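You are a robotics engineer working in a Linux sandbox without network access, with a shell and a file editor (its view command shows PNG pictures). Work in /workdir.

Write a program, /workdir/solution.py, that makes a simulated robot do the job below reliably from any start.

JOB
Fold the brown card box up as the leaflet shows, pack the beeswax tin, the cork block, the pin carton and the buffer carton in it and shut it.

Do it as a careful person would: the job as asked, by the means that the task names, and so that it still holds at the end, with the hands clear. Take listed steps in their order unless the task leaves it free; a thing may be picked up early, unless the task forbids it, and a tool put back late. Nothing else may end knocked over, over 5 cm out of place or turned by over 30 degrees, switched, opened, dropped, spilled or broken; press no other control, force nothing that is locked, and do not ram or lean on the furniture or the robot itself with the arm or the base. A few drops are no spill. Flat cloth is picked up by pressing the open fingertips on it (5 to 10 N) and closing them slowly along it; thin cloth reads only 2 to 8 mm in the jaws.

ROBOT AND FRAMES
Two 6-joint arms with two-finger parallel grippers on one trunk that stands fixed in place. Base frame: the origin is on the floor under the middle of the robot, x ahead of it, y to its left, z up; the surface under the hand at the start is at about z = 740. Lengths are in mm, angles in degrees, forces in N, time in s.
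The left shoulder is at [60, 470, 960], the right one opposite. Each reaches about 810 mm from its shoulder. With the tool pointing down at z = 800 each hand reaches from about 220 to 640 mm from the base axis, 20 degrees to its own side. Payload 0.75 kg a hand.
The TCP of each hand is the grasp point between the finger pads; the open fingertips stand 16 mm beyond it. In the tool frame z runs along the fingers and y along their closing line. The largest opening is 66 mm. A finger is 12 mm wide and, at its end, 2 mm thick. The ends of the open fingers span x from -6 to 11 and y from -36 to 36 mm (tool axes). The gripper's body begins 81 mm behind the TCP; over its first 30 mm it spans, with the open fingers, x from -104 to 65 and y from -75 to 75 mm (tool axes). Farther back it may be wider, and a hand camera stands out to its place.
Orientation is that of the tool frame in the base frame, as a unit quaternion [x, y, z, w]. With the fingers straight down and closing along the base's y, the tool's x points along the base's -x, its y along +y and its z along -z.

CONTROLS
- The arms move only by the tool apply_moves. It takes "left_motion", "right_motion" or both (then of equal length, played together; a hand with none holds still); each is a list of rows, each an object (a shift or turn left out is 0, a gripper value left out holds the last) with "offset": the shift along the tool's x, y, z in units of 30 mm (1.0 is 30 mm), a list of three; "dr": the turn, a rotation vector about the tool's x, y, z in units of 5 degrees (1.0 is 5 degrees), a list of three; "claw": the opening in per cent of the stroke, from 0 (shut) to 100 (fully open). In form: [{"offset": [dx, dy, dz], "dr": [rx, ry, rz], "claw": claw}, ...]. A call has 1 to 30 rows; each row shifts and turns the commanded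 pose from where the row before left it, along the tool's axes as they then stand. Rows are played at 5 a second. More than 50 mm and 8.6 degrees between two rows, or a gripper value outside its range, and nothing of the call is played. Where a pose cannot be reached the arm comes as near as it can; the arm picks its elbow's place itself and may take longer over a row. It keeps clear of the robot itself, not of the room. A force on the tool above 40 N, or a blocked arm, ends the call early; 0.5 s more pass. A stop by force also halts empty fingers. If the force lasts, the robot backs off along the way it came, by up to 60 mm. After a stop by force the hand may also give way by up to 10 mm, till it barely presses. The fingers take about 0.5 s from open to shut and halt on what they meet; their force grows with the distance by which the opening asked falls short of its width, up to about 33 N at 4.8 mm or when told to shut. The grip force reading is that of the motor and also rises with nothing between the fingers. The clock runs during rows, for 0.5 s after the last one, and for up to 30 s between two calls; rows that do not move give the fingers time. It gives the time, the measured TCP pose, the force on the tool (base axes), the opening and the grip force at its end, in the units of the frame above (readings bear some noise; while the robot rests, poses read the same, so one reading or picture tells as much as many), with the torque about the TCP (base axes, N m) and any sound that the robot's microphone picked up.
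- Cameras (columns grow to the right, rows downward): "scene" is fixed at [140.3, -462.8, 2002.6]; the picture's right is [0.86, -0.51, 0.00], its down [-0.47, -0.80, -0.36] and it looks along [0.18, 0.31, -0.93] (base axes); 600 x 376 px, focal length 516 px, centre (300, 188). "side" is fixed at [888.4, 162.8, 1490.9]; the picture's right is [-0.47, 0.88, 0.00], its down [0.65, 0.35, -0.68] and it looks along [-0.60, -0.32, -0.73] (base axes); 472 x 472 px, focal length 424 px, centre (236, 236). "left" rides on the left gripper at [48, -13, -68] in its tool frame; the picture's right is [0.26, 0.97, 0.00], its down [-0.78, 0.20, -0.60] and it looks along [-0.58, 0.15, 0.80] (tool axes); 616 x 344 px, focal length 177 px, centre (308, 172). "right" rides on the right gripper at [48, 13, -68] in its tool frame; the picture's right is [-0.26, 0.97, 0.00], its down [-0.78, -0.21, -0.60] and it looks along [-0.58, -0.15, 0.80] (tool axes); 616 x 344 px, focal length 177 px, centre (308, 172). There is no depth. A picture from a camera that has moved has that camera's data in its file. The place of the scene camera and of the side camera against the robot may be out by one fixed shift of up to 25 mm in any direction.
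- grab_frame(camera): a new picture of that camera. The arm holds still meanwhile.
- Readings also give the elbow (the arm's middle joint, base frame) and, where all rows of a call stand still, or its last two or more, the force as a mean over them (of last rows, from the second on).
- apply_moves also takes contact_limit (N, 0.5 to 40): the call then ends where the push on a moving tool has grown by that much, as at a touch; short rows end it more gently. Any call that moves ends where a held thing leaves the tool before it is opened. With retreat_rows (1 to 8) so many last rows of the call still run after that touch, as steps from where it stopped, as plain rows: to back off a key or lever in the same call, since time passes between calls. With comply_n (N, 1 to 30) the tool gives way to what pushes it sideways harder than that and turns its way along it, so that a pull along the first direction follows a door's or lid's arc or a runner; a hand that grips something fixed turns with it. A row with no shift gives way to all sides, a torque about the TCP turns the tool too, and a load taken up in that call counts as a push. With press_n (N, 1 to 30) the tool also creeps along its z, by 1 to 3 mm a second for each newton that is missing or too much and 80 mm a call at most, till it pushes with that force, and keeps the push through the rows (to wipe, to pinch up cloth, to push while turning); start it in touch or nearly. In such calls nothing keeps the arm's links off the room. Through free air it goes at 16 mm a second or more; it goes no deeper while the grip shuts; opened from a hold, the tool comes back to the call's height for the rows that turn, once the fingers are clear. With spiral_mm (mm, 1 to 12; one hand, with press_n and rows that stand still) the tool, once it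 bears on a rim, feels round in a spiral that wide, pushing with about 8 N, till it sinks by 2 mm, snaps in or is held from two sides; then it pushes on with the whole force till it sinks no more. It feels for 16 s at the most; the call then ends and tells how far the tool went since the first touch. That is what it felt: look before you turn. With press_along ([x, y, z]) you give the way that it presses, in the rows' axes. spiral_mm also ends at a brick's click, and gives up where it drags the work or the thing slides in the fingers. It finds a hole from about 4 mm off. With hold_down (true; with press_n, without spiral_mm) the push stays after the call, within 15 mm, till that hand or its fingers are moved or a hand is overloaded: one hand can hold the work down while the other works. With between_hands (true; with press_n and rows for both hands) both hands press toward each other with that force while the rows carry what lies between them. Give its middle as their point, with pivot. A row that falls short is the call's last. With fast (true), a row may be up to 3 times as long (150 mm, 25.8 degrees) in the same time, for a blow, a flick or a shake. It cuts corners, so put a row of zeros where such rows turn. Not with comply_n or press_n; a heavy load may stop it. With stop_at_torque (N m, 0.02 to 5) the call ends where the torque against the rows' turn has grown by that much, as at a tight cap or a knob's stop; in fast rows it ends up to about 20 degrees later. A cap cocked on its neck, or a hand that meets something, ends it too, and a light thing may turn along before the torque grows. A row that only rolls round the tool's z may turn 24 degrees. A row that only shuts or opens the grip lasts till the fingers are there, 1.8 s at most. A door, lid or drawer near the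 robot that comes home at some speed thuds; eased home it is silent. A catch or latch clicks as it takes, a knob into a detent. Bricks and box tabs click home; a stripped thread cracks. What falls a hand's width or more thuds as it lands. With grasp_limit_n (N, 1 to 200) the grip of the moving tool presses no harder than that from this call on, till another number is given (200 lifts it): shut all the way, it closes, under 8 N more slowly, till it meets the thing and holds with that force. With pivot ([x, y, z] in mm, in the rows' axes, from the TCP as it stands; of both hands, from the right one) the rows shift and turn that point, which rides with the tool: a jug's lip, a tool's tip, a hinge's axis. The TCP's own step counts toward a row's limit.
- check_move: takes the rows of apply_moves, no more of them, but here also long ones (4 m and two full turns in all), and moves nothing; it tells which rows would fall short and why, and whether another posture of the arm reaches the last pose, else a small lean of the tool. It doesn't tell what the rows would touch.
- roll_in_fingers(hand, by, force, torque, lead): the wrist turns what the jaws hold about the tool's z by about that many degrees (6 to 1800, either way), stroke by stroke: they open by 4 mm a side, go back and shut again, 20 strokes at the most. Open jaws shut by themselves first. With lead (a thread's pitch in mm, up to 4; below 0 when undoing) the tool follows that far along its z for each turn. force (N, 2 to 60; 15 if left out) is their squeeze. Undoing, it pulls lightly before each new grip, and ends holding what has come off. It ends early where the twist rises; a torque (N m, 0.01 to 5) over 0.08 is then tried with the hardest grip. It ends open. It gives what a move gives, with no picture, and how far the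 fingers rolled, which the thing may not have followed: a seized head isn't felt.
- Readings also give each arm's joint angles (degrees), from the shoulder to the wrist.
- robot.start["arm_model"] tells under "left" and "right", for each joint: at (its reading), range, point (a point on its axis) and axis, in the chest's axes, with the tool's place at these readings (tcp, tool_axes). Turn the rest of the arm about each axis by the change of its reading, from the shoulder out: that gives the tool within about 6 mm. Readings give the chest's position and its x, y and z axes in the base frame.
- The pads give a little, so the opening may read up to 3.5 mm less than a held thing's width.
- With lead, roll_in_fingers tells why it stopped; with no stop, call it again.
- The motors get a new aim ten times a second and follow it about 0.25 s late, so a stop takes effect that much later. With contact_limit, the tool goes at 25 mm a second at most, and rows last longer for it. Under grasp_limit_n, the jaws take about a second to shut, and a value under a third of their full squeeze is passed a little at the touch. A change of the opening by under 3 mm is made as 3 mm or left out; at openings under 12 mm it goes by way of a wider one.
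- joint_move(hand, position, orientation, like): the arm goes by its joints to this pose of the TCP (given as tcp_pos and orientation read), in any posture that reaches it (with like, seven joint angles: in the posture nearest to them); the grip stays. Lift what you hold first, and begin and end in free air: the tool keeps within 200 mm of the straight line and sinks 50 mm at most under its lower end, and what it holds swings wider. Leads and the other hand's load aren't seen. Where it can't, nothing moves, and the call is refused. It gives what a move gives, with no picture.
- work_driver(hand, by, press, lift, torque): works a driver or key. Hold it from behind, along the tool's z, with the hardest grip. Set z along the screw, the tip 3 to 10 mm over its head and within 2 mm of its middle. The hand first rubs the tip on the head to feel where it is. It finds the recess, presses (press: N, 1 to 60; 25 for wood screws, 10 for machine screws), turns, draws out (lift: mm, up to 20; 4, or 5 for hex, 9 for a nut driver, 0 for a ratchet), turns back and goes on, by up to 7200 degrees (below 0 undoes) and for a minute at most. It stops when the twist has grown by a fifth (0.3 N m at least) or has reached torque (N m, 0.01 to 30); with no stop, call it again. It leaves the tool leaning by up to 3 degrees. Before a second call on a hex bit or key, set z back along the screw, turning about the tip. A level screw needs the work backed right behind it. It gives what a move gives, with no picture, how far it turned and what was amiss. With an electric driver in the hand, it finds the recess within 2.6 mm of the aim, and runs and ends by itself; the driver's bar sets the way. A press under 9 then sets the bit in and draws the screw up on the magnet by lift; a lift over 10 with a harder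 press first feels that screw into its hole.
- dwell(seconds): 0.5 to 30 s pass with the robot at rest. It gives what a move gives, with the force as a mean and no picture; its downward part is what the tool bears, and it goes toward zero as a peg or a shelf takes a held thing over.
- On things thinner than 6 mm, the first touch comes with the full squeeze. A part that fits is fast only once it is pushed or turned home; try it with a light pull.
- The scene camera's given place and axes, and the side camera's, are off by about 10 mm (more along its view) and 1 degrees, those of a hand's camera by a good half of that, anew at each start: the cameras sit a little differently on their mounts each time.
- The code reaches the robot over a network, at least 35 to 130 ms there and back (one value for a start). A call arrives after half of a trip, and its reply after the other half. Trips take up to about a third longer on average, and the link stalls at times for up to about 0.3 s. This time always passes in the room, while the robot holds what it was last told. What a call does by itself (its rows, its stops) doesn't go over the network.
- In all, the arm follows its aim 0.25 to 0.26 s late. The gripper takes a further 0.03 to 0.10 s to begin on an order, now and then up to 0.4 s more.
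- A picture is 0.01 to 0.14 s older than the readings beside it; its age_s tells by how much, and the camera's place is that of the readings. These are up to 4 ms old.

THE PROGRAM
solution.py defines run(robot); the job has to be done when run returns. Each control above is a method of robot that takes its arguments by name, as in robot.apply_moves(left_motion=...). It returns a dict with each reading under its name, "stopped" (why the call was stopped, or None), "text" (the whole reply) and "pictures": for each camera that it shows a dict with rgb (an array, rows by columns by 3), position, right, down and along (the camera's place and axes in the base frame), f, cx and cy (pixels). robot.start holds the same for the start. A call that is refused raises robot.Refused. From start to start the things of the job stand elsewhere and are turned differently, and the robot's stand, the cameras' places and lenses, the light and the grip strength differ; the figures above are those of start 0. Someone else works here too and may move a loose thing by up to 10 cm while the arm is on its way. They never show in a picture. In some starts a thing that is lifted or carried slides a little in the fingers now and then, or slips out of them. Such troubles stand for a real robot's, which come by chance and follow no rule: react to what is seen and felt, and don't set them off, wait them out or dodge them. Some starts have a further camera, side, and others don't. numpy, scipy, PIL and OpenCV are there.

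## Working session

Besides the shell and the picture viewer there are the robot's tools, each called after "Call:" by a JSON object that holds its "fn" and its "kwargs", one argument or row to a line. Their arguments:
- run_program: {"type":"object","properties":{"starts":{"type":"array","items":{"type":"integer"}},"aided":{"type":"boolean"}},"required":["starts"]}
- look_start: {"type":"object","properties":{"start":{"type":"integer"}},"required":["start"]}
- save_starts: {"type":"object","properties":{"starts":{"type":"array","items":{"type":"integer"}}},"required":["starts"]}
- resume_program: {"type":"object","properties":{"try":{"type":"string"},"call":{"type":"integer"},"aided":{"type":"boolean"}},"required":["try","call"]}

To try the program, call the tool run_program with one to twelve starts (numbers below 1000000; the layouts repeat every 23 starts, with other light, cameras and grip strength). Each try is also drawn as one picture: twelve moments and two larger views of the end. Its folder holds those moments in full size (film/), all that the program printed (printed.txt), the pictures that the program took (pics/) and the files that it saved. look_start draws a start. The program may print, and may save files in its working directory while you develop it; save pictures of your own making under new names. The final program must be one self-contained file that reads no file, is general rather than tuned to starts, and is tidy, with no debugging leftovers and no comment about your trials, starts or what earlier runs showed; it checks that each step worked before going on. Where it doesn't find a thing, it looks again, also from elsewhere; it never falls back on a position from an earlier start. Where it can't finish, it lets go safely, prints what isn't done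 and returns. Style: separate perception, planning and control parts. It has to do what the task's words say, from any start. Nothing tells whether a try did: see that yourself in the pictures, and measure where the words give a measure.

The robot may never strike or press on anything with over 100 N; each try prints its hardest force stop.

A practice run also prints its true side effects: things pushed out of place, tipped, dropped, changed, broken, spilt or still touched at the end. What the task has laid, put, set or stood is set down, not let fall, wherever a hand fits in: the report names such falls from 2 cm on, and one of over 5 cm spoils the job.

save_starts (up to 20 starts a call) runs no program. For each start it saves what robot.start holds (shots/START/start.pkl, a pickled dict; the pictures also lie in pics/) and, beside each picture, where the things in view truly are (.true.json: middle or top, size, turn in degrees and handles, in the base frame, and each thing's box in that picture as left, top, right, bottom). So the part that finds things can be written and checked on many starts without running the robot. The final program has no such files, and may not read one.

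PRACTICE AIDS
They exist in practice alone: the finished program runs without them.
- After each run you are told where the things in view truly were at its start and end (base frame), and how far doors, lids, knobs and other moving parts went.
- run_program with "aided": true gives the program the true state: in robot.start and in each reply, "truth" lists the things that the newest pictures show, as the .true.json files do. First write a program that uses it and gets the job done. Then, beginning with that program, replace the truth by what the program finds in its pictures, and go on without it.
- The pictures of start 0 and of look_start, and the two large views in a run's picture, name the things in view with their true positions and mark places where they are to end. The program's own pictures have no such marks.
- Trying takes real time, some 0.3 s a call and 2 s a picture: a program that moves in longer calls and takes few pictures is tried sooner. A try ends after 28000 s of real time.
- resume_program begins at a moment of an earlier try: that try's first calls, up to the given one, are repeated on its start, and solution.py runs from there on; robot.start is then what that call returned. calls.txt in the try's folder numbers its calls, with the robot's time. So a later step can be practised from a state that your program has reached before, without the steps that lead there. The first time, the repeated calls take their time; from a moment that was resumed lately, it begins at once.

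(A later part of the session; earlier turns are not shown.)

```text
truly, at the end (base frame, mm): brown card box middle [345.0, -44.0, 741.0], turned -87.0 degrees; beeswax tin middle [344.0, 20.0, 752.0], turned -74.0 degrees; brown card box inside top [347.0, -44.0, 743.0], turned -87.0 degrees; cork block middle [331.0, -40.0, 752.0], turned -88.0 degrees; pin carton middle [381.0, -49.0, 752.0], turned -87.0 degrees; buffer carton middle [336.0, -108.0, 752.0], turned -87.0 degrees; brown card box right lid wing middle [355.0, -144.0, 767.0], turned to 96.6 degrees (shut 90.0, open 0.0); brown card box right side middle [350.0, -151.0, 763.0], turned to 89.4 degrees (shut 90.0, open 0.0); brown card box left lid wing middle [345.0, 55.0, 767.0], turned to 102.6 degrees (shut 90.0, open 0.0); brown card box left side middle [340.0, 62.0, 763.0], turned to 89.4 degrees (shut 90.0, open 0.0); brown card box left back ear middle [399.0, 41.0, 763.0], turned to 89.3 degrees (shut 90.0, open 0.0); brown card box right back ear middle [407.0, -124.0, 763.0], turned to 89.3 degrees (shut 90.0, open 0.0); brown card box left front ear middle [283.0, 33.0, 763.0], turned to 89.5 degrees (shut 90.0, open 0.0); brown card box lid middle [352.0, -44.0, 783.0], turned to 94.4 degrees (shut 90.0, open 0.0); brown card box wall top middle [286.0, -47.0, 785.0], turned to 87.6 degrees (shut 90.0, open 0.0); brown card box back wall middle [407.0, -41.0, 763.0], turned to 87.2 degrees (shut 90.0, open 0.0)
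truly, parts that move: brown card box right back ear turns from 90 (shut) to 0 (open) degrees: 0 at the start, -37.1 to 140 on the way, 89.3 at the end; brown card box right side turns from 90 (shut) to 0 (open) degrees: 0 at the start, 0 to 148.5 on the way, 89.4 at the end; brown card box right lid wing turns from 90 (shut) to 0 (open) degrees: 0 at the start, 0 to 162.2 on the way, 96.6 at the end; brown card box right front ear turns from 90 (shut) to 0 (open) degrees: -0 at the start, -37.2 to 145.5 on the way, 89.5 at the end; brown card box back wall turns from 90 (shut) to 0 (open) degrees: -0 at the start, -0.3 to 91.8 on the way, 87.2 at the end; brown card box left side turns from 90 (shut) to 0 (open) degrees: 0 at the start, 0 to 143.7 on the way, 89.4 at the end; brown card box left front ear turns from 90 (shut) to 0 (open) degrees: -0 at the start, -21.9 to 146.5 on the way, 89.5 at the end; brown card box lid turns from 90 (shut) to 0 (open) degrees: -0 at the start, -0.8 to 94.4 on the way, 94.4 at the end

start 764945: the program ran to its end; ended at 1161 s after 437 calls; force stops 0; side effects: none; picture: runs/105_start764945/film.png
truly, at the start (base frame, mm): brown card box middle [370.0, 13.0, 741.0], turned -67.0 degrees; beeswax tin middle [566.0, 365.0, 758.0], turned -45.0 degrees; brown card box inside top [372.0, 13.0, 743.0], turned -67.0 degrees; cork block middle [507.0, 307.0, 758.0], turned -37.0 degrees; pin carton middle [487.0, -202.0, 758.0], turned 35.0 degrees; buffer carton middle [540.0, -266.0, 758.0], turned 46.0 degrees; brown card box left side middle [320.0, 131.0, 741.0], turned to 0.0 degrees (shut 90.0, open 0.0); brown card box left back ear middle [396.0, 163.0, 741.0], turned to 0.0 degrees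 (shut 90.0, open 0.0); brown card box left front ear middle [241.0, 97.0, 741.0], turned to -0.0 degrees (shut 90.0, open 0.0); brown card box inner wall middle [248.0, -39.0, 741.0], turned to -0.0 degrees (shut 90.0, open 0.0); brown card box wall top middle [271.0, -30.0, 741.0], turned to -0.0 degrees (shut 90.0, open 0.0); brown card box right front ear middle [342.0, -139.0, 741.0], turned to -0.0 degrees (shut 90.0, open 0.0); brown card box front wall middle [294.0, -20.0, 741.0], turned to -0.0 degrees (shut 90.0, open 0.0); brown card box left lid wing middle [475.0, 185.0, 741.0], turned to 0.0 degrees (shut 90.0, open 0.0); brown card box right side middle [420.0, -105.0, 741.0], turned to 0.0 degrees (shut 90.0, open 0.0); brown card box back wall middle [447.0, 45.0, 741.0], turned to -0.0 degrees (shut 90.0, open 0.0)
truly, at the end (base frame, mm): brown card box middle [351.0, 7.0, 741.0], turned -87.0 degrees; beeswax tin middle [350.0, 73.0, 752.0], turned -121.0 degrees; brown card box inside top [353.0, 8.0, 743.0], turned -87.0 degrees; cork block middle [337.0, 13.0, 752.0], turned -89.0 degrees; pin carton middle [387.0, 2.0, 752.0], turned 93.0 degrees; buffer carton middle [343.0, -55.0, 752.0], turned 93.0 degrees; brown card box right lid wing middle [361.0, -92.0, 766.0], turned to 97.8 degrees (shut 90.0, open 0.0); brown card box right side middle [356.0, -99.0, 763.0], turned to 89.6 degrees (shut 90.0, open 0.0); brown card box left lid wing middle [351.0, 108.0, 766.0], turned to 97.2 degrees (shut 90.0, open 0.0); brown card box left side middle [346.0, 114.0, 763.0], turned to 89.6 degrees (shut 90.0, open 0.0); brown card box left back ear middle [405.0, 93.0, 763.0], turned to 89.4 degrees (shut 90.0, open 0.0); brown card box right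 back ear middle [413.0, -72.0, 763.0], turned to 89.4 degrees (shut 90.0, open 0.0); brown card box right front ear middle [297.0, -75.0, 763.0], turned to 89.5 degrees (shut 90.0, open 0.0); brown card box left front ear middle [289.0, 84.0, 763.0], turned to 89.5 degrees (shut 90.0, open 0.0); brown card box lid middle [358.0, 8.0, 782.0], turned to 95.3 degrees (shut 90.0, open 0.0); brown card box wall top middle [292.0, 4.0, 785.0], turned to 81.7 degrees (shut 90.0, open 0.0)
truly, parts that move: brown card box left side turns from 90 (shut) to 0 (open) degrees: 0 at the start, 0 to 148.4 on the way, 89.6 at the end; brown card box left back ear turns from 90 (shut) to 0 (open) degrees: 0 at the start, -36.7 to 146.9 on the way, 89.4 at the end; brown card box left front ear turns from 90 (shut) to 0 (open) degrees: -0 at the start, -36.7 to 145.6 on the way, 89.5 at the end; brown card box inner wall turns from 90 (shut) to 0 (open) degrees: -0 at the start, -0 to 111.6 on the way, 97.2 at the end; brown card box wall top turns from 90 (shut) to 0 (open) degrees: -0 at the start, -0 to 98.1 on the way, 81.7 at the end; brown card box right front ear turns from 90 (shut) to 0 (open) degrees: -0 at the start, -27.9 to 145.9 on the way, 89.5 at the end; brown card box front wall turns from 90 (shut) to 0 (open) degrees: -0 at the start, -0 to 90.7 on the way, 89.4 at the end; brown card box left lid wing turns from 90 (shut) to 0 (open) degrees: 0 at the start, 0 to 163.3 on the way, 97.2 at the end

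start 630400: the program ran to its end; ended at 1183 s after 448 calls; force stops 0; side effects: none; picture: runs/105_start630400/film.png
truly, at the start (base frame, mm): brown card box middle [361.0, -98.0, 741.0], turned -70.0 degrees; beeswax tin middle [403.0, 248.0, 758.0], turned 16.0 degrees; brown card box inside top [363.0, -97.0, 743.0], turned -70.0 degrees; cork block middle [426.0, 169.0, 758.0], turned 24.0 degrees; pin carton middle [374.0, -415.0, 758.0], turned 172.0 degrees; buffer carton middle [378.0, -332.0, 758.0], turned -177.0 degrees; brown card box right side middle [406.0, -218.0, 741.0], turned to 0.0 degrees (shut 90.0, open 0.0); brown card box right front ear middle [326.0, -247.0, 741.0], turned to -0.0 degrees (shut 90.0, open 0.0); spare goods board middle [376.0, -367.0, 744.0], turned 177.0 degrees; brown card box right back ear middle [483.0, -189.0, 741.0], turned to 0.0 degrees (shut 90.0, open 0.0); brown card box left side middle [317.0, 23.0, 741.0], turned to 0.0 degrees (shut 90.0, open 0.0); brown card box left front ear middle [237.0, -7.0, 741.0], turned to -0.0 degrees (shut 90.0, open 0.0); brown card box front wall middle [283.0, -127.0, 741.0], turned to -0.0 degrees (shut 90.0, open 0.0); brown card box wall top middle [260.0, -135.0, 741.0], turned to -0.0 degrees (shut 90.0, open 0.0); brown card box left back ear middle [394.0, 51.0, 741.0], turned to 0.0 degrees (shut 90.0, open 0.0); brown card box inner wall middle [237.0, -144.0, 741.0], turned to -0.0 degrees (shut 90.0, open 0.0)
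truly, at the end (base frame, mm): brown card box middle [347.0, -62.0, 741.0], turned -90.0 degrees; beeswax tin middle [347.0, 5.0, 752.0], turned -71.0 degrees; brown card box inside top [349.0, -62.0, 743.0], turned -90.0 degrees; cork block middle [330.0, -56.0, 752.0], turned -95.0 degrees; pin carton middle [382.0, -69.0, 752.0], turned -91.0 degrees; buffer carton middle [334.0, -126.0, 752.0], turned -90.0 degrees; brown card box right lid wing middle [352.0, -162.0, 767.0], turned to 97.8 degrees (shut 90.0, open 0.0); brown card box right side middle [347.0, -169.0, 763.0], turned to 89.5 degrees (shut 90.0, open 0.0); brown card box left lid wing middle [352.0, 37.0, 767.0], turned to 98.5 degrees (shut 90.0, open 0.0); brown card box left side middle [347.0, 44.0, 763.0], turned to 89.5 degrees (shut 90.0, open 0.0); brown card box right back ear middle [405.0, -145.0, 763.0], turned to 89.3 degrees (shut 90.0, open 0.0); brown card box left back ear middle [406.0, 20.0, 763.0], turned to 89.3 degrees (shut 90.0, open 0.0); brown card box right front ear middle [289.0, -142.0, 763.0], turned to 89.5 degrees (shut 90.0, open 0.0); brown card box left front ear middle [289.0, 17.0, 763.0], turned to 89.5 degrees (shut 90.0, open 0.0); brown card box lid middle [354.0, -62.0, 782.0], turned to 94.9 degrees (shut 90.0, open 0.0); brown card box wall top middle [288.0, -62.0, 785.0], turned to 86.9 degrees (shut 90.0, open 0.0)
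truly, parts that move: brown card box right side turns from 90 (shut) to 0 (open) degrees: 0 at the start, 0 to 148.3 on the way, 89.5 at the end; brown card box right front ear turns from 90 (shut) to 0 (open) degrees: -0 at the start, -36.2 to 146.4 on the way, 89.5 at the end; brown card box right back ear turns from 90 (shut) to 0 (open) degrees: 0 at the start, -36.1 to 147.8 on the way, 89.3 at the end; brown card box left side turns from 90 (shut) to 0 (open) degrees: 0 at the start, 0 to 148.7 on the way, 89.5 at the end; brown card box left front ear turns from 90 (shut) to 0 (open) degrees: -0 at the start, -37.9 to 146 on the way, 89.5 at the end; brown card box front wall turns from 90 (shut) to 0 (open) degrees: -0 at the start, -0 to 90.7 on the way, 89.3 at the end; brown card box wall top turns from 90 (shut) to 0 (open) degrees: -0 at the start, -0 to 98.1 on the way, 86.9 at the end; brown card box left back ear turns from 90 (shut) to 0 (open) degrees: 0 at the start, -37.9 to 145.9 on the way, 89.3 at the end

start 56593: the program ran to its end; ended at 1189 s after 447 calls; force stops 0; side effects: none; picture: runs/105_start56593/film.png
truly, at the start (base frame, mm): brown card box middle [313.0, -140.0, 742.0], turned -60.0 degrees; beeswax tin middle [459.0, 142.0, 758.0], turned -103.0 degrees; brown card box inside top [314.0, -139.0, 743.0], turned -60.0 degrees; cork block middle [378.0, 161.0, 758.0], turned -95.0 degrees; pin carton middle [290.0, -377.0, 758.0], turned 73.0 degrees; buffer carton middle [371.0, -395.0, 758.0], turned 84.0 degrees; brown card box left back ear middle [321.0, 12.0, 742.0], turned to 0.0 degrees (shut 90.0, open 0.0); spare goods board middle [337.0, -388.0, 745.0], turned 78.0 degrees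; brown card box right front ear middle [302.0, -294.0, 741.0], turned to -0.0 degrees (shut 90.0, open 0.0); brown card box left side middle [249.0, -29.0, 742.0], turned to -0.0 degrees (shut 90.0, open 0.0); brown card box left lid wing middle [397.0, 43.0, 741.0], turned to 0.0 degrees (shut 90.0, open 0.0); brown card box right side middle [376.0, -252.0, 742.0], turned to -0.0 degrees (shut 90.0, open 0.0); brown card box left front ear middle [175.0, -71.0, 742.0], turned to -0.0 degrees (shut 90.0, open 0.0); finish goods board middle [412.0, 153.0, 744.0], turned -103.0 degrees; brown card box back wall middle [385.0, -99.0, 742.0], turned to -0.0 degrees (shut 90.0, open 0.0); brown card box wall top middle [219.0, -194.0, 742.0], turned to 0.0 degrees (shut 90.0, open 0.0)
truly, at the end (base frame, mm): brown card box middle [342.0, -87.0, 741.0], turned -90.0 degrees; beeswax tin middle [344.0, -20.0, 752.0], turned -154.0 degrees; brown card box inside top [344.0, -87.0, 743.0], turned -90.0 degrees; cork block middle [331.0, -80.0, 752.0], turned -90.0 degrees; pin carton middle [377.0, -92.0, 752.0], turned 90.0 degrees; buffer carton middle [330.0, -147.0, 752.0], turned 91.0 degrees; brown card box right lid wing middle [348.0, -186.0, 765.0], turned to 99.0 degrees (shut 90.0, open 0.0); brown card box right side middle [343.0, -193.0, 763.0], turned to 89.8 degrees (shut 90.0, open 0.0); brown card box left lid wing middle [347.0, 13.0, 765.0], turned to 99.1 degrees (shut 90.0, open 0.0); brown card box left side middle [342.0, 20.0, 763.0], turned to 89.8 degrees (shut 90.0, open 0.0); brown card box right back ear middle [401.0, -169.0, 763.0], turned to 89.4 degrees (shut 90.0, open 0.0); brown card box left back ear middle [400.0, -4.0, 763.0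], turned to 89.4 degrees (shut 90.0, open 0.0); brown card box right front ear middle [284.0, -166.0, 763.0], turned to 89.5 degrees (shut 90.0, open 0.0); brown card box left front ear middle [284.0, -8.0, 763.0], turned to 89.5 degrees (shut 90.0, open 0.0); brown card box lid middle [349.0, -87.0, 781.0], turned to 96.0 degrees (shut 90.0, open 0.0); brown card box wall top middle [284.0, -87.0, 785.0], turned to 84.1 degrees (shut 90.0, open 0.0)
truly, parts that move: brown card box left back ear turns from 90 (shut) to 0 (open) degrees: 0 at the start, -27.9 to 145.9 on the way, 89.4 at the end; brown card box right front ear turns from 90 (shut) to 0 (open) degrees: -0 at the start, -49.3 to 146.2 on the way, 89.5 at the end; brown card box left side turns from 90 (shut) to 0 (open) degrees: -0 at the start, -0 to 146.3 on the way, 89.8 at the end; brown card box left lid wing turns from 90 (shut) to 0 (open) degrees: 0 at the start, 0 to 165.9 on the way, 99.1 at the end; brown card box right side turns from 90 (shut) to 0 (open) degrees: -0 at the start, -0 to 151.7 on the way, 89.8 at the end; brown card box left front ear turns from 90 (shut) to 0 (open) degrees: -0 at the start, -27.9 to 145.7 on the way, 89.5 at the end; brown card box back wall turns from 90 (shut) to 0 (open) degrees: -0 at the start, -0.2 to 91.7 on the way, 87.3 at the end; brown card box wall top turns from 90 (shut) to 0 (open) degrees: 0 at the start, 0 to 98.3 on the way, 84.1 at the end

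start 105380: the program ran to its end; ended at 1195 s after 456 calls; force stops 0; side effects: none; picture: runs/105_start105380/film.png
truly, at the start (base frame, mm): brown card box middle [394.0, -69.0, 741.0], turned -71.0 degrees; beeswax tin middle [379.0, 270.0, 758.0], turned -130.0 degrees; brown card box inside top [396.0, -69.0, 743.0], turned -71.0 degrees; cork block middle [315.0, 324.0, 758.0], turned -122.0 degrees; pin carton middle [509.0, -264.0, 758.0], turned -19.0 degrees; buffer carton middle [489.0, -344.0, 758.0], turned -8.0 degrees; brown card box right side middle [437.0, -190.0, 741.0], turned to 0.0 degrees (shut 90.0, open 0.0); brown card box left side middle [352.0, 51.0, 741.0], turned to 0.0 degrees (shut 90.0, open 0.0); brown card box right front ear middle [356.0, -218.0, 741.0], turned to -0.0 degrees (shut 90.0, open 0.0); spare goods board middle [498.0, -310.0, 744.0], turned -14.0 degrees; brown card box left back ear middle [430.0, 79.0, 741.0], turned to 0.0 degrees (shut 90.0, open 0.0); brown card box left front ear middle [271.0, 23.0, 741.0], turned to -0.0 degrees (shut 90.0, open 0.0); brown card box right back ear middle [514.0, -163.0, 741.0], turned to 0.0 degrees (shut 90.0, open 0.0); finish goods board middle [342.0, 301.0, 744.0], turned -130.0 degrees; brown card box left lid wing middle [510.0, 96.0, 741.0], turned to 0.0 degrees (shut 90.0, open 0.0); brown card box front wall middle [315.0, -97.0, 741.0], turned to -0.0 degrees (shut 90.0, open 0.0)
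truly, at the end (base frame, mm): brown card box middle [345.0, -44.0, 741.0], turned -89.0 degrees; beeswax tin middle [346.0, 20.0, 752.0], turned 142.0 degrees; brown card box inside top [347.0, -44.0, 743.0], turned -89.0 degrees; cork block middle [332.0, -38.0, 752.0], turned 90.0 degrees; pin carton middle [380.0, -51.0, 752.0], turned 92.0 degrees; buffer carton middle [335.0, -106.0, 752.0], turned 91.0 degrees; brown card box right lid wing middle [353.0, -143.0, 766.0], turned to 97.7 degrees (shut 90.0, open 0.0); brown card box right side middle [348.0, -150.0, 763.0], turned to 89.7 degrees (shut 90.0, open 0.0); brown card box left lid wing middle [348.0, 56.0, 766.0], turned to 99.8 degrees (shut 90.0, open 0.0); brown card box left side middle [343.0, 63.0, 763.0], turned to 89.7 degrees (shut 90.0, open 0.0); brown card box right back ear middle [406.0, -124.0, 763.0], turned to 89.3 degrees (shut 90.0, open 0.0); brown card box left back ear middle [402.0, 40.0, 763.0], turned to 89.3 degrees (shut 90.0, open 0.0); brown card box right front ear middle [289.0, -125.0, 763.0], turned to 89.5 degrees (shut 90.0, open 0.0); brown card box left front ear middle [285.0, 34.0, 763.0], turned to 89.5 degrees (shut 90.0, open 0.0); brown card box lid middle [353.0, -44.0, 782.0], turned to 95.3 degrees (shut 90.0, open 0.0); brown card box wall top middle [287.0, -45.0, 785.0], turned to 82.6 degrees (shut 90.0, open 0.0)
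truly, parts that move: brown card box right side turns from 90 (shut) to 0 (open) degrees: 0 at the start, 0 to 151.3 on the way, 89.7 at the end; brown card box left side turns from 90 (shut) to 0 (open) degrees: 0 at the start, 0 to 148 on the way, 89.7 at the end; brown card box right front ear turns from 90 (shut) to 0 (open) degrees: -0 at the start, -47.9 to 145.9 on the way, 89.5 at the end; brown card box left back ear turns from 90 (shut) to 0 (open) degrees: 0 at the start, -34.7 to 144.9 on the way, 89.3 at the end; brown card box left front ear turns from 90 (shut) to 0 (open) degrees: -0 at the start, -34.7 to 145.6 on the way, 89.5 at the end; brown card box right back ear turns from 90 (shut) to 0 (open) degrees: 0 at the start, -47.9 to 147.3 on the way, 89.3 at the end; brown card box left lid wing turns from 90 (shut) to 0 (open) degrees: 0 at the start, 0 to 167.4 on the way, 99.8 at the end; brown card box front wall turns from 90 (shut) to 0 (open) degrees: -0 at the start, -0 to 90.7 on the way, 89.4 at the end

start 807812: the program ran to its end; ended at 1255 s after 477 calls; force stops 1, the hardest at 40 N; side effects: none; picture: runs/105_start807812/film.png
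truly, at the start (base frame, mm): brown card box middle [269.0, -83.0, 741.0], turned -101.0 degrees; beeswax tin middle [417.0, 142.0, 758.0], turned -144.0 degrees; brown card box inside top [271.0, -84.0, 743.0], turned -101.0 degrees; cork block middle [368.0, 209.0, 758.0], turned -136.0 degrees; pin carton middle [347.0, -349.0, 758.0], turned -49.0 degrees; buffer carton middle [290.0, -409.0, 758.0], turned -38.0 degrees; brown card box left back ear middle [374.0, 27.0, 741.0], turned to 0.0 degrees (shut 90.0, open 0.0); brown card box right lid wing middle [408.0, -229.0, 741.0], turned to 0.0 degrees (shut 90.0, open 0.0); brown card box left side middle [293.0, 43.0, 741.0], turned to 0.0 degrees (shut 90.0, open 0.0); spare goods board middle [314.0, -384.0, 744.0], turned -44.0 degrees; brown card box left lid wing middle [452.0, 2.0, 741.0], turned to 0.0 degrees (shut 90.0, open 0.0); brown card box right back ear middle [327.0, -224.0, 741.0], turned to 0.0 degrees (shut 90.0, open 0.0); brown card box back wall middle [351.0, -99.0, 741.0], turned to -0.0 degrees (shut 90.0, open 0.0); brown card box lid middle [428.0, -113.0, 741.0], turned to -0.0 degrees (shut 90.0, open 0.0); brown card box left front ear middle [209.0, 58.0, 741.0], turned to -0.0 degrees (shut 90.0, open 0.0); finish goods board middle [389.0, 181.0, 744.0], turned -144.0 degrees
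truly, at the end (base frame, mm): brown card box middle [353.0, -86.0, 741.0], turned -91.0 degrees; beeswax tin middle [357.0, -21.0, 752.0], turned 168.0 degrees; brown card box inside top [355.0, -86.0, 743.0], turned -91.0 degrees; cork block middle [340.0, -80.0, 752.0], turned 89.0 degrees; pin carton middle [389.0, -93.0, 752.0], turned 89.0 degrees; buffer carton middle [341.0, -147.0, 752.0], turned 89.0 degrees; brown card box right lid wing middle [357.0, -187.0, 766.0], turned to 96.8 degrees (shut 90.0, open 0.0); brown card box right side middle [351.0, -193.0, 763.0], turned to 89.7 degrees (shut 90.0, open 0.0); brown card box left lid wing middle [360.0, 13.0, 766.0], turned to 98.9 degrees (shut 90.0, open 0.0); brown card box left side middle [355.0, 20.0, 763.0], turned to 89.7 degrees (shut 90.0, open 0.0); brown card box right back ear middle [410.0, -169.0, 763.0], turned to 89.3 degrees (shut 90.0, open 0.0); brown card box left back ear middle [413.0, -5.0, 763.0], turned to 89.3 degrees (shut 90.0, open 0.0); brown card box lid middle [360.0, -86.0, 782.0], turned to 95.4 degrees (shut 90.0, open 0.0); brown card box wall top middle [294.0, -85.0, 785.0], turned to 84.1 degrees (shut 90.0, open 0.0); brown card box back wall middle [416.0, -87.0, 763.0], turned to 87.3 degrees (shut 90.0, open 0.0); finish goods board middle [389.0, 181.0, 744.0], turned -144.0 degrees
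truly, parts that move: brown card box left back ear turns from 90 (shut) to 0 (open) degrees: 0 at the start, -38.3 to 147.5 on the way, 89.3 at the end; brown card box right lid wing turns from 90 (shut) to 0 (open) degrees: 0 at the start, 0 to 162.3 on the way, 96.8 at the end; brown card box left side turns from 90 (shut) to 0 (open) degrees: 0 at the start, 0 to 148.8 on the way, 89.7 at the end; brown card box left lid wing turns from 90 (shut) to 0 (open) degrees: 0 at the start, 0 to 165.9 on the way, 98.9 at the end; brown card box right back ear turns from 90 (shut) to 0 (open) degrees: 0 at the start, -47 to 147.2 on the way, 89.3 at the end; brown card box back wall turns from 90 (shut) to 0 (open) degrees: -0 at the start, -2.1 to 91.8 on the way, 87.3 at the end; brown card box lid turns from 90 (shut) to 0 (open) degrees: -0 at the start, -0.6 to 95.4 on the way, 95.4 at the end; brown card box left front ear turns from 90 (shut) to 0 (open) degrees: -0 at the start, -38.4 to 146.2 on the way, 89.5 at the end

start 72845: the program ran to its end; ended at 352 s after 143 calls; force stops 0; side effects: none; picture: runs/105_start72845/film.png
truly, at the start (base frame, mm): brown card box middle [364.0, -168.0, 741.0], turned -88.0 degrees; beeswax tin middle [420.0, 192.0, 758.0], turned -60.0 degrees; brown card box inside top [365.0, -168.0, 743.0], turned -88.0 degrees; cork block middle [348.0, 151.0, 758.0], turned -52.0 degrees; pin carton middle [507.0, -416.0, 758.0], turned 18.0 degrees; buffer carton middle [540.0, -492.0, 758.0], turned 29.0 degrees; spare goods board middle [526.0, -460.0, 744.0], turned 23.0 degrees; brown card box right back ear middle [451.0, -293.0, 741.0], turned to 0.0 degrees (shut 90.0, open 0.0); brown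 card box left side middle [359.0, -40.0, 741.0], turned to 0.0 degrees (shut 90.0, open 0.0); brown card box right side middle [369.0, -296.0, 741.0], turned to 0.0 degrees (shut 90.0, open 0.0); finish goods board middle [379.0, 168.0, 744.0], turned -60.0 degrees; brown card box left front ear middle [273.0, -44.0, 741.0], turned to -0.0 degrees (shut 90.0, open 0.0); brown card box left back ear middle [441.0, -37.0, 741.0], turned to 0.0 degrees (shut 90.0, open 0.0); brown card box right lid wing middle [532.0, -279.0, 741.0], turned to 0.0 degrees (shut 90.0, open 0.0); brown card box right front ear middle [283.0, -299.0, 741.0], turned to -0.0 degrees (shut 90.0, open 0.0); brown card box left lid wing middle [523.0, -44.0, 741.0], turned to 0.0 degrees (shut 90.0, open 0.0)
truly, at the end (base frame, mm): brown card box middle [341.0, -128.0, 741.0], turned -96.0 degrees; beeswax tin middle [420.0, 192.0, 758.0], turned -60.0 degrees; brown card box inside top [343.0, -128.0, 743.0], turned -96.0 degrees; cork block middle [348.0, 151.0, 758.0], turned -52.0 degrees; pin carton middle [507.0, -416.0, 758.0], turned 18.0 degrees; buffer carton middle [540.0, -492.0, 758.0], turned 29.0 degrees; brown card box right back ear middle [407.0, -256.0, 762.0], turned to -28.4 degrees (shut 90.0, open 0.0); brown card box left side middle [353.0, -21.0, 763.0], turned to 86.3 degrees (shut 90.0, open 0.0); brown card box right side middle [329.0, -235.0, 763.0], turned to 86.7 degrees (shut 90.0, open 0.0); brown card box left back ear middle [435.0, -25.0, 762.0], turned to -12.9 degrees (shut 90.0, open 0.0); brown card box left front ear middle [291.0, -41.0, 765.0], turned to 87.1 degrees (shut 90.0, open 0.0); brown card box right front ear middle [273.0, -202.0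, 765.0], turned to 86.8 degrees (shut 90.0, open 0.0); brown card box right lid wing middle [491.0, -263.0, 742.0], turned to 0.2 degrees (shut 90.0, open 0.0); brown card box back wall middle [424.0, -137.0, 742.0], turned to 0.0 degrees (shut 90.0, open 0.0); finish goods board middle [379.0, 168.0, 744.0], turned -60.0 degrees; brown card box left lid wing middle [517.0, -29.0, 742.0], turned to 0.2 degrees (shut 90.0, open 0.0)
truly, parts that move: brown card box right back ear turns from 90 (shut) to 0 (open) degrees: 0 at the start, -53.1 to 0.2 on the way, -28.4 at the end; brown card box left side turns from 90 (shut) to 0 (open) degrees: 0 at the start, 0 to 146.1 on the way, 86.3 at the end; brown card box right side turns from 90 (shut) to 0 (open) degrees: 0 at the start, 0 to 152.7 on the way, 86.7 at the end; brown card box left front ear turns from 90 (shut) to 0 (open) degrees: -0 at the start, -27.9 to 146.1 on the way, 87.1 at the end; brown card box left back ear turns from 90 (shut) to 0 (open) degrees: 0 at the start, -27.9 to 0.2 on the way, -12.9 at the end; brown card box right lid wing turns from 90 (shut) to 0 (open) degrees: 0 at the start, 0 to 0.2 on the way, 0.2 at the end; brown card box right front ear turns from 90 (shut) to 0 (open) degrees: -0 at the start, -53.1 to 145.6 on the way, 86.8 at the end; brown card box left lid wing turns from 90 (shut) to 0 (open) degrees: 0 at the start, 0 to 0.2 on the way, 0.2 at the end
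```

```bash
cd /workdir; ls; wc -l src/*; cat S; cat R; ./S 105_start639973 | tail -60
```

```text
B
L
LL
P
R
S
SL
__pycache__
an1.py
an2.py
an3.py
an4.py
an5.py
avg.npy
avg.py
chk.py
col.py
dev.py
dry.py
dv.py
ed.py
ex.py
ex1.py
fits.pkl
geo0.py
kin.py
mont.py
old
old_p2_see.py
pics
pv.py
rect.py
runs
shots
sol_089.py
sol_095.py
sol_099.py
solution.py
src
start0
t1.py
t10.py
t11.py
t12.py
t13.py
t14.py
t15.py
t16.py
t17.py
t18.py
t19.py
t2.py
t20.py
t21.py
t3.py
t4.py
t5.py
t6.py
t7.py
t8.py
t9.py
v
vf.py
      0 src/__pycache__
      9 src/head.txt
     55 src/p0_base.py
    210 src/p1_model.py
    613 src/p2_see.py
    267 src/p3_control.py
    254 src/p4_plan.py
    373 src/p5_fold.py
    174 src/p6_pack.py
    107 src/p7_shut.py
    121 src/p8_job.py
   2183 total
#!/bin/bash
# summary of all starts of a run
for d in /workdir/runs/$1*; do echo "##### $(basename $d)"; grep -h "${2:-^==\|FIT\|REFUSED\|PRINT\|reach}" $d/log.txt | cut -c1-${3:-220}; done
#!/bin/bash
# R 'args of develop' : write the dev stub
printf "import sys; sys.path.insert(0,'/workdir')\nfrom dv import *\n$2\ndef run(robot): develop(robot,$1)\n" > /workdir/solution.py
##### 105_start639973
== 0 find the blank @ 0 t=0 real=0 
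== 1 calibrate @ 9 t=22 real=27 (340,-115,-6)
  FIT 88 0.59 267 base (342,-119,0) off(0.1,-3.4,-0.7)  
  FIT 89 0.58 272 base (345,-116,1) off(-0.1,-2.2,-0.3)  
  FIT 89 0.58 270 base (345,-119,0) off(0.0,-2.2,0.2)  
== 2 fold the left side up @ 72 t=100 real=107 
  FIT 90 0.58 271 base (345,-115,0) off(-0.1,-0.4,-0.6)  
  FIT 89 0.58 268 base (349,-117,-0) off(-0.3,-0.9,-0.4)  
  FIT 105 0.61 291 base (351,-119,-1) off(0.1,-0.6,-0.4) LS=88(-0) LFE=-17(+1) LBE=-17(+0) 
== 3 fold the right side up @ 129 t=209 real=211 
  FIT 104 0.61 297 base (343,-116,-4) off(0.0,0.1,0.0) LS=81(+1) LFE=-17(+0) LBE=-17(-0) 
  FIT 127 0.64 328 base (345,-112,-3) off(-0.7,-0.6,-0.1) LS=81(+1) RS=87(-0) LFE=-16(+1) RFE=-15(-0) LBE=-18(-0) RBE=-15(-0) 
== 4 fold the left front ear in @ 167 t=296 real=288 
  FIT 124 0.64 316 base (346,-111,-3) off(-0.9,-1.0,0.2) LS=86(+0) RS=88(-0) LFE=87(-0) RFE=-15(+0) LBE=-18(-0) RBE=-15(+0) WT=4(+4) 
== 5 fold the right front ear in @ 183 t=356 real=341 
  FIT 118 0.63 315 base (346,-112,-3) off(-1.4,-1.1,-0.1) LS=86(+0) RS=87(+0) LFE=88(+1) RFE=88(+1) LBE=-17(-0) RBE=-15(-0) WT=5(+5) IW=4(+4) 
== 6 fold the front wall up @ 200 t=418 real=395 
  FIT 116 0.62 316 base (352,-111,-3) off(-1.2,-0.6,0.0) LS=79(+0) RS=88(-0) LFE=87(+0) RFE=88(+1) LBE=-18(-0) RBE=-15(-0) FW=49(-2) 
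== 7 bend the wall top @ 217 t=488 real=463 
  FIT 127 0.66 311 base (351,-108,-3) off(-0.9,-0.4,0.1) LS=80(+2) RS=87(-0) LFE=87(-0) RFE=88(+1) LBE=-18(-0) RBE=-15(-0) FW=48(-0) WT=50(-1) 
== 8 roll the inner wall in @ 233 t=550 real=517 
  FIT 109 0.68 255 base (352,-107,-2) off(-1.4,-1.0,-0.1) LBE=-17(-0) RBE=-14(+0) 
== 9 fold the left back ear in @ 256 t=588 real=552 
  FIT 109 0.68 253 base (330,-115,-6) off(-0.8,-1.1,-0.2) LBE=-18(-0) RBE=-15(-0) 
  FIT 106 0.67 252 base (329,-112,-6) off(-1.4,-0.8,-0.4) LBE=83(-0) RBE=-15(-0) 
== 10 fold the right back ear in @ 283 t=665 real=615 
  FIT 102 0.66 251 base (328,-112,-6) off(-1.8,-0.8,-0.4) LBE=84(+0) RBE=89(+1) 
== 11 fold the back wall up @ 299 t=726 real=669 
  PRINT Interrupted: the left hand cannot reach [256. -14. 788.]
  FIT 105 0.68 244 base (330,-112,-6) off(-1.3,-1.4,-0.2) LBE=83(-0) RBE=87(-1) 
  PRINT Interrupted: the left hand cannot reach [256. -14. 788.]
  FIT 104 0.68 243 base (331,-111,-6) off(-1.2,-0.7,0.0) LBE=83(+0) RBE=87(-0) 
  PRINT Interrupted: the left hand cannot reach [255. -12. 788.]
  FIT 103 0.67 247 base (332,-110,-6) off(-0.7,-1.1,0.4) LBE=84(+0) RBE=88(-0) 
== FAILED could not fold the back wall upwc: src/__pycache__: Is a directory
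```

```bash
cd /workdir; ./S 105_start72845 | tail -60; ls runs/105_start72845 runs/105_start639973
```

```text
##### 105_start72845
== 0 find the blank @ 0 t=0 real=0 
== 1 calibrate @ 9 t=22 real=21 (328,-130,-6)
  FIT 95 0.62 260 base (335,-139,-3) off(2.4,0.4,-0.3)  
== 2 fold the left side up @ 36 t=57 real=57 
  FIT 112 0.66 276 base (334,-142,-4) off(-0.2,-0.5,-0.2) LS=87(-0) LFE=-12(+0) LBE=-13(-0) 
== 3 fold the right side up @ 58 t=124 real=112 
  FIT 132 0.67 315 base (332,-136,-5) off(-0.0,-0.5,-0.5) LS=86(-1) RS=91(+0) LFE=-12(+0) RFE=-29(-0) LBE=-13(-0) RBE=-28(+0) 
== 4 fold the left front ear in @ 78 t=189 real=171 
  FIT 136 0.67 326 base (342,-129,-6) off(-0.7,-1.2,-0.2) LS=86(-0) RS=87(+0) LFE=-13(-0) RFE=-29(-0) LBE=-13(-0) RBE=-29(-0) 
  FIT 131 0.67 313 base (341,-129,-6) off(-0.6,-1.2,-0.1) LS=86(-0) RS=87(+0) LFE=87(-0) RFE=-29(-0) LBE=-13(-0) RBE=-29(-0) WT=4(+4) 
== 5 fold the right front ear in @ 105 t=268 real=244 
  FIT 129 0.66 315 base (341,-129,-6) off(0.0,-1.1,-0.4) LS=86(-0) RS=87(+0) LFE=87(-0) RFE=87(-0) LBE=-13(-0) RBE=-28(-0) WT=4(+4) IW=4(+4) 
== 6 fold the front wall up @ 122 t=331 real=297 
  PRINT Interrupted: the left hand cannot reach [335. -17. 847.]
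  FIT 128 0.67 308 base (341,-129,-6) off(-0.3,-1.4,-0.4) LS=86(+0) RS=87(+0) LFE=87(+0) RFE=87(-0) LBE=-13(-0) RBE=-28(+0) WT=5(+5) IW=4(+4) 
  PRINT Interrupted: the left hand cannot reach [335. -17. 847.]
  FIT 130 0.67 308 base (341,-129,-6) off(0.1,-1.4,-0.4) LS=86(-0) RS=87(+0) LFE=87(-0) RFE=87(-0) LBE=-13(-0) RBE=-28(-0) WT=5(+5) IW=4(+4) 
  PRINT Interrupted: the left hand cannot reach [336. -17. 847.]
  FIT 128 0.66 310 base (341,-129,-6) off(0.0,-1.4,-0.4) LS=86(-0) RS=87(+0) LFE=87(-0) RFE=87(-0) LBE=-13(-0) RBE=-28(+0) WT=4(+4) IW=4(+4) 
== FAILED could not fold the front wall up
runs/105_start639973:
calls.txt
film
film.png
log.txt
pics
printed.txt
shots.pkl
snap.pkl
solution.py
text.txt

runs/105_start72845:
calls.txt
film
film.png
log.txt
pics
printed.txt
shots.pkl
snap.pkl
solution.py
text.txt
```

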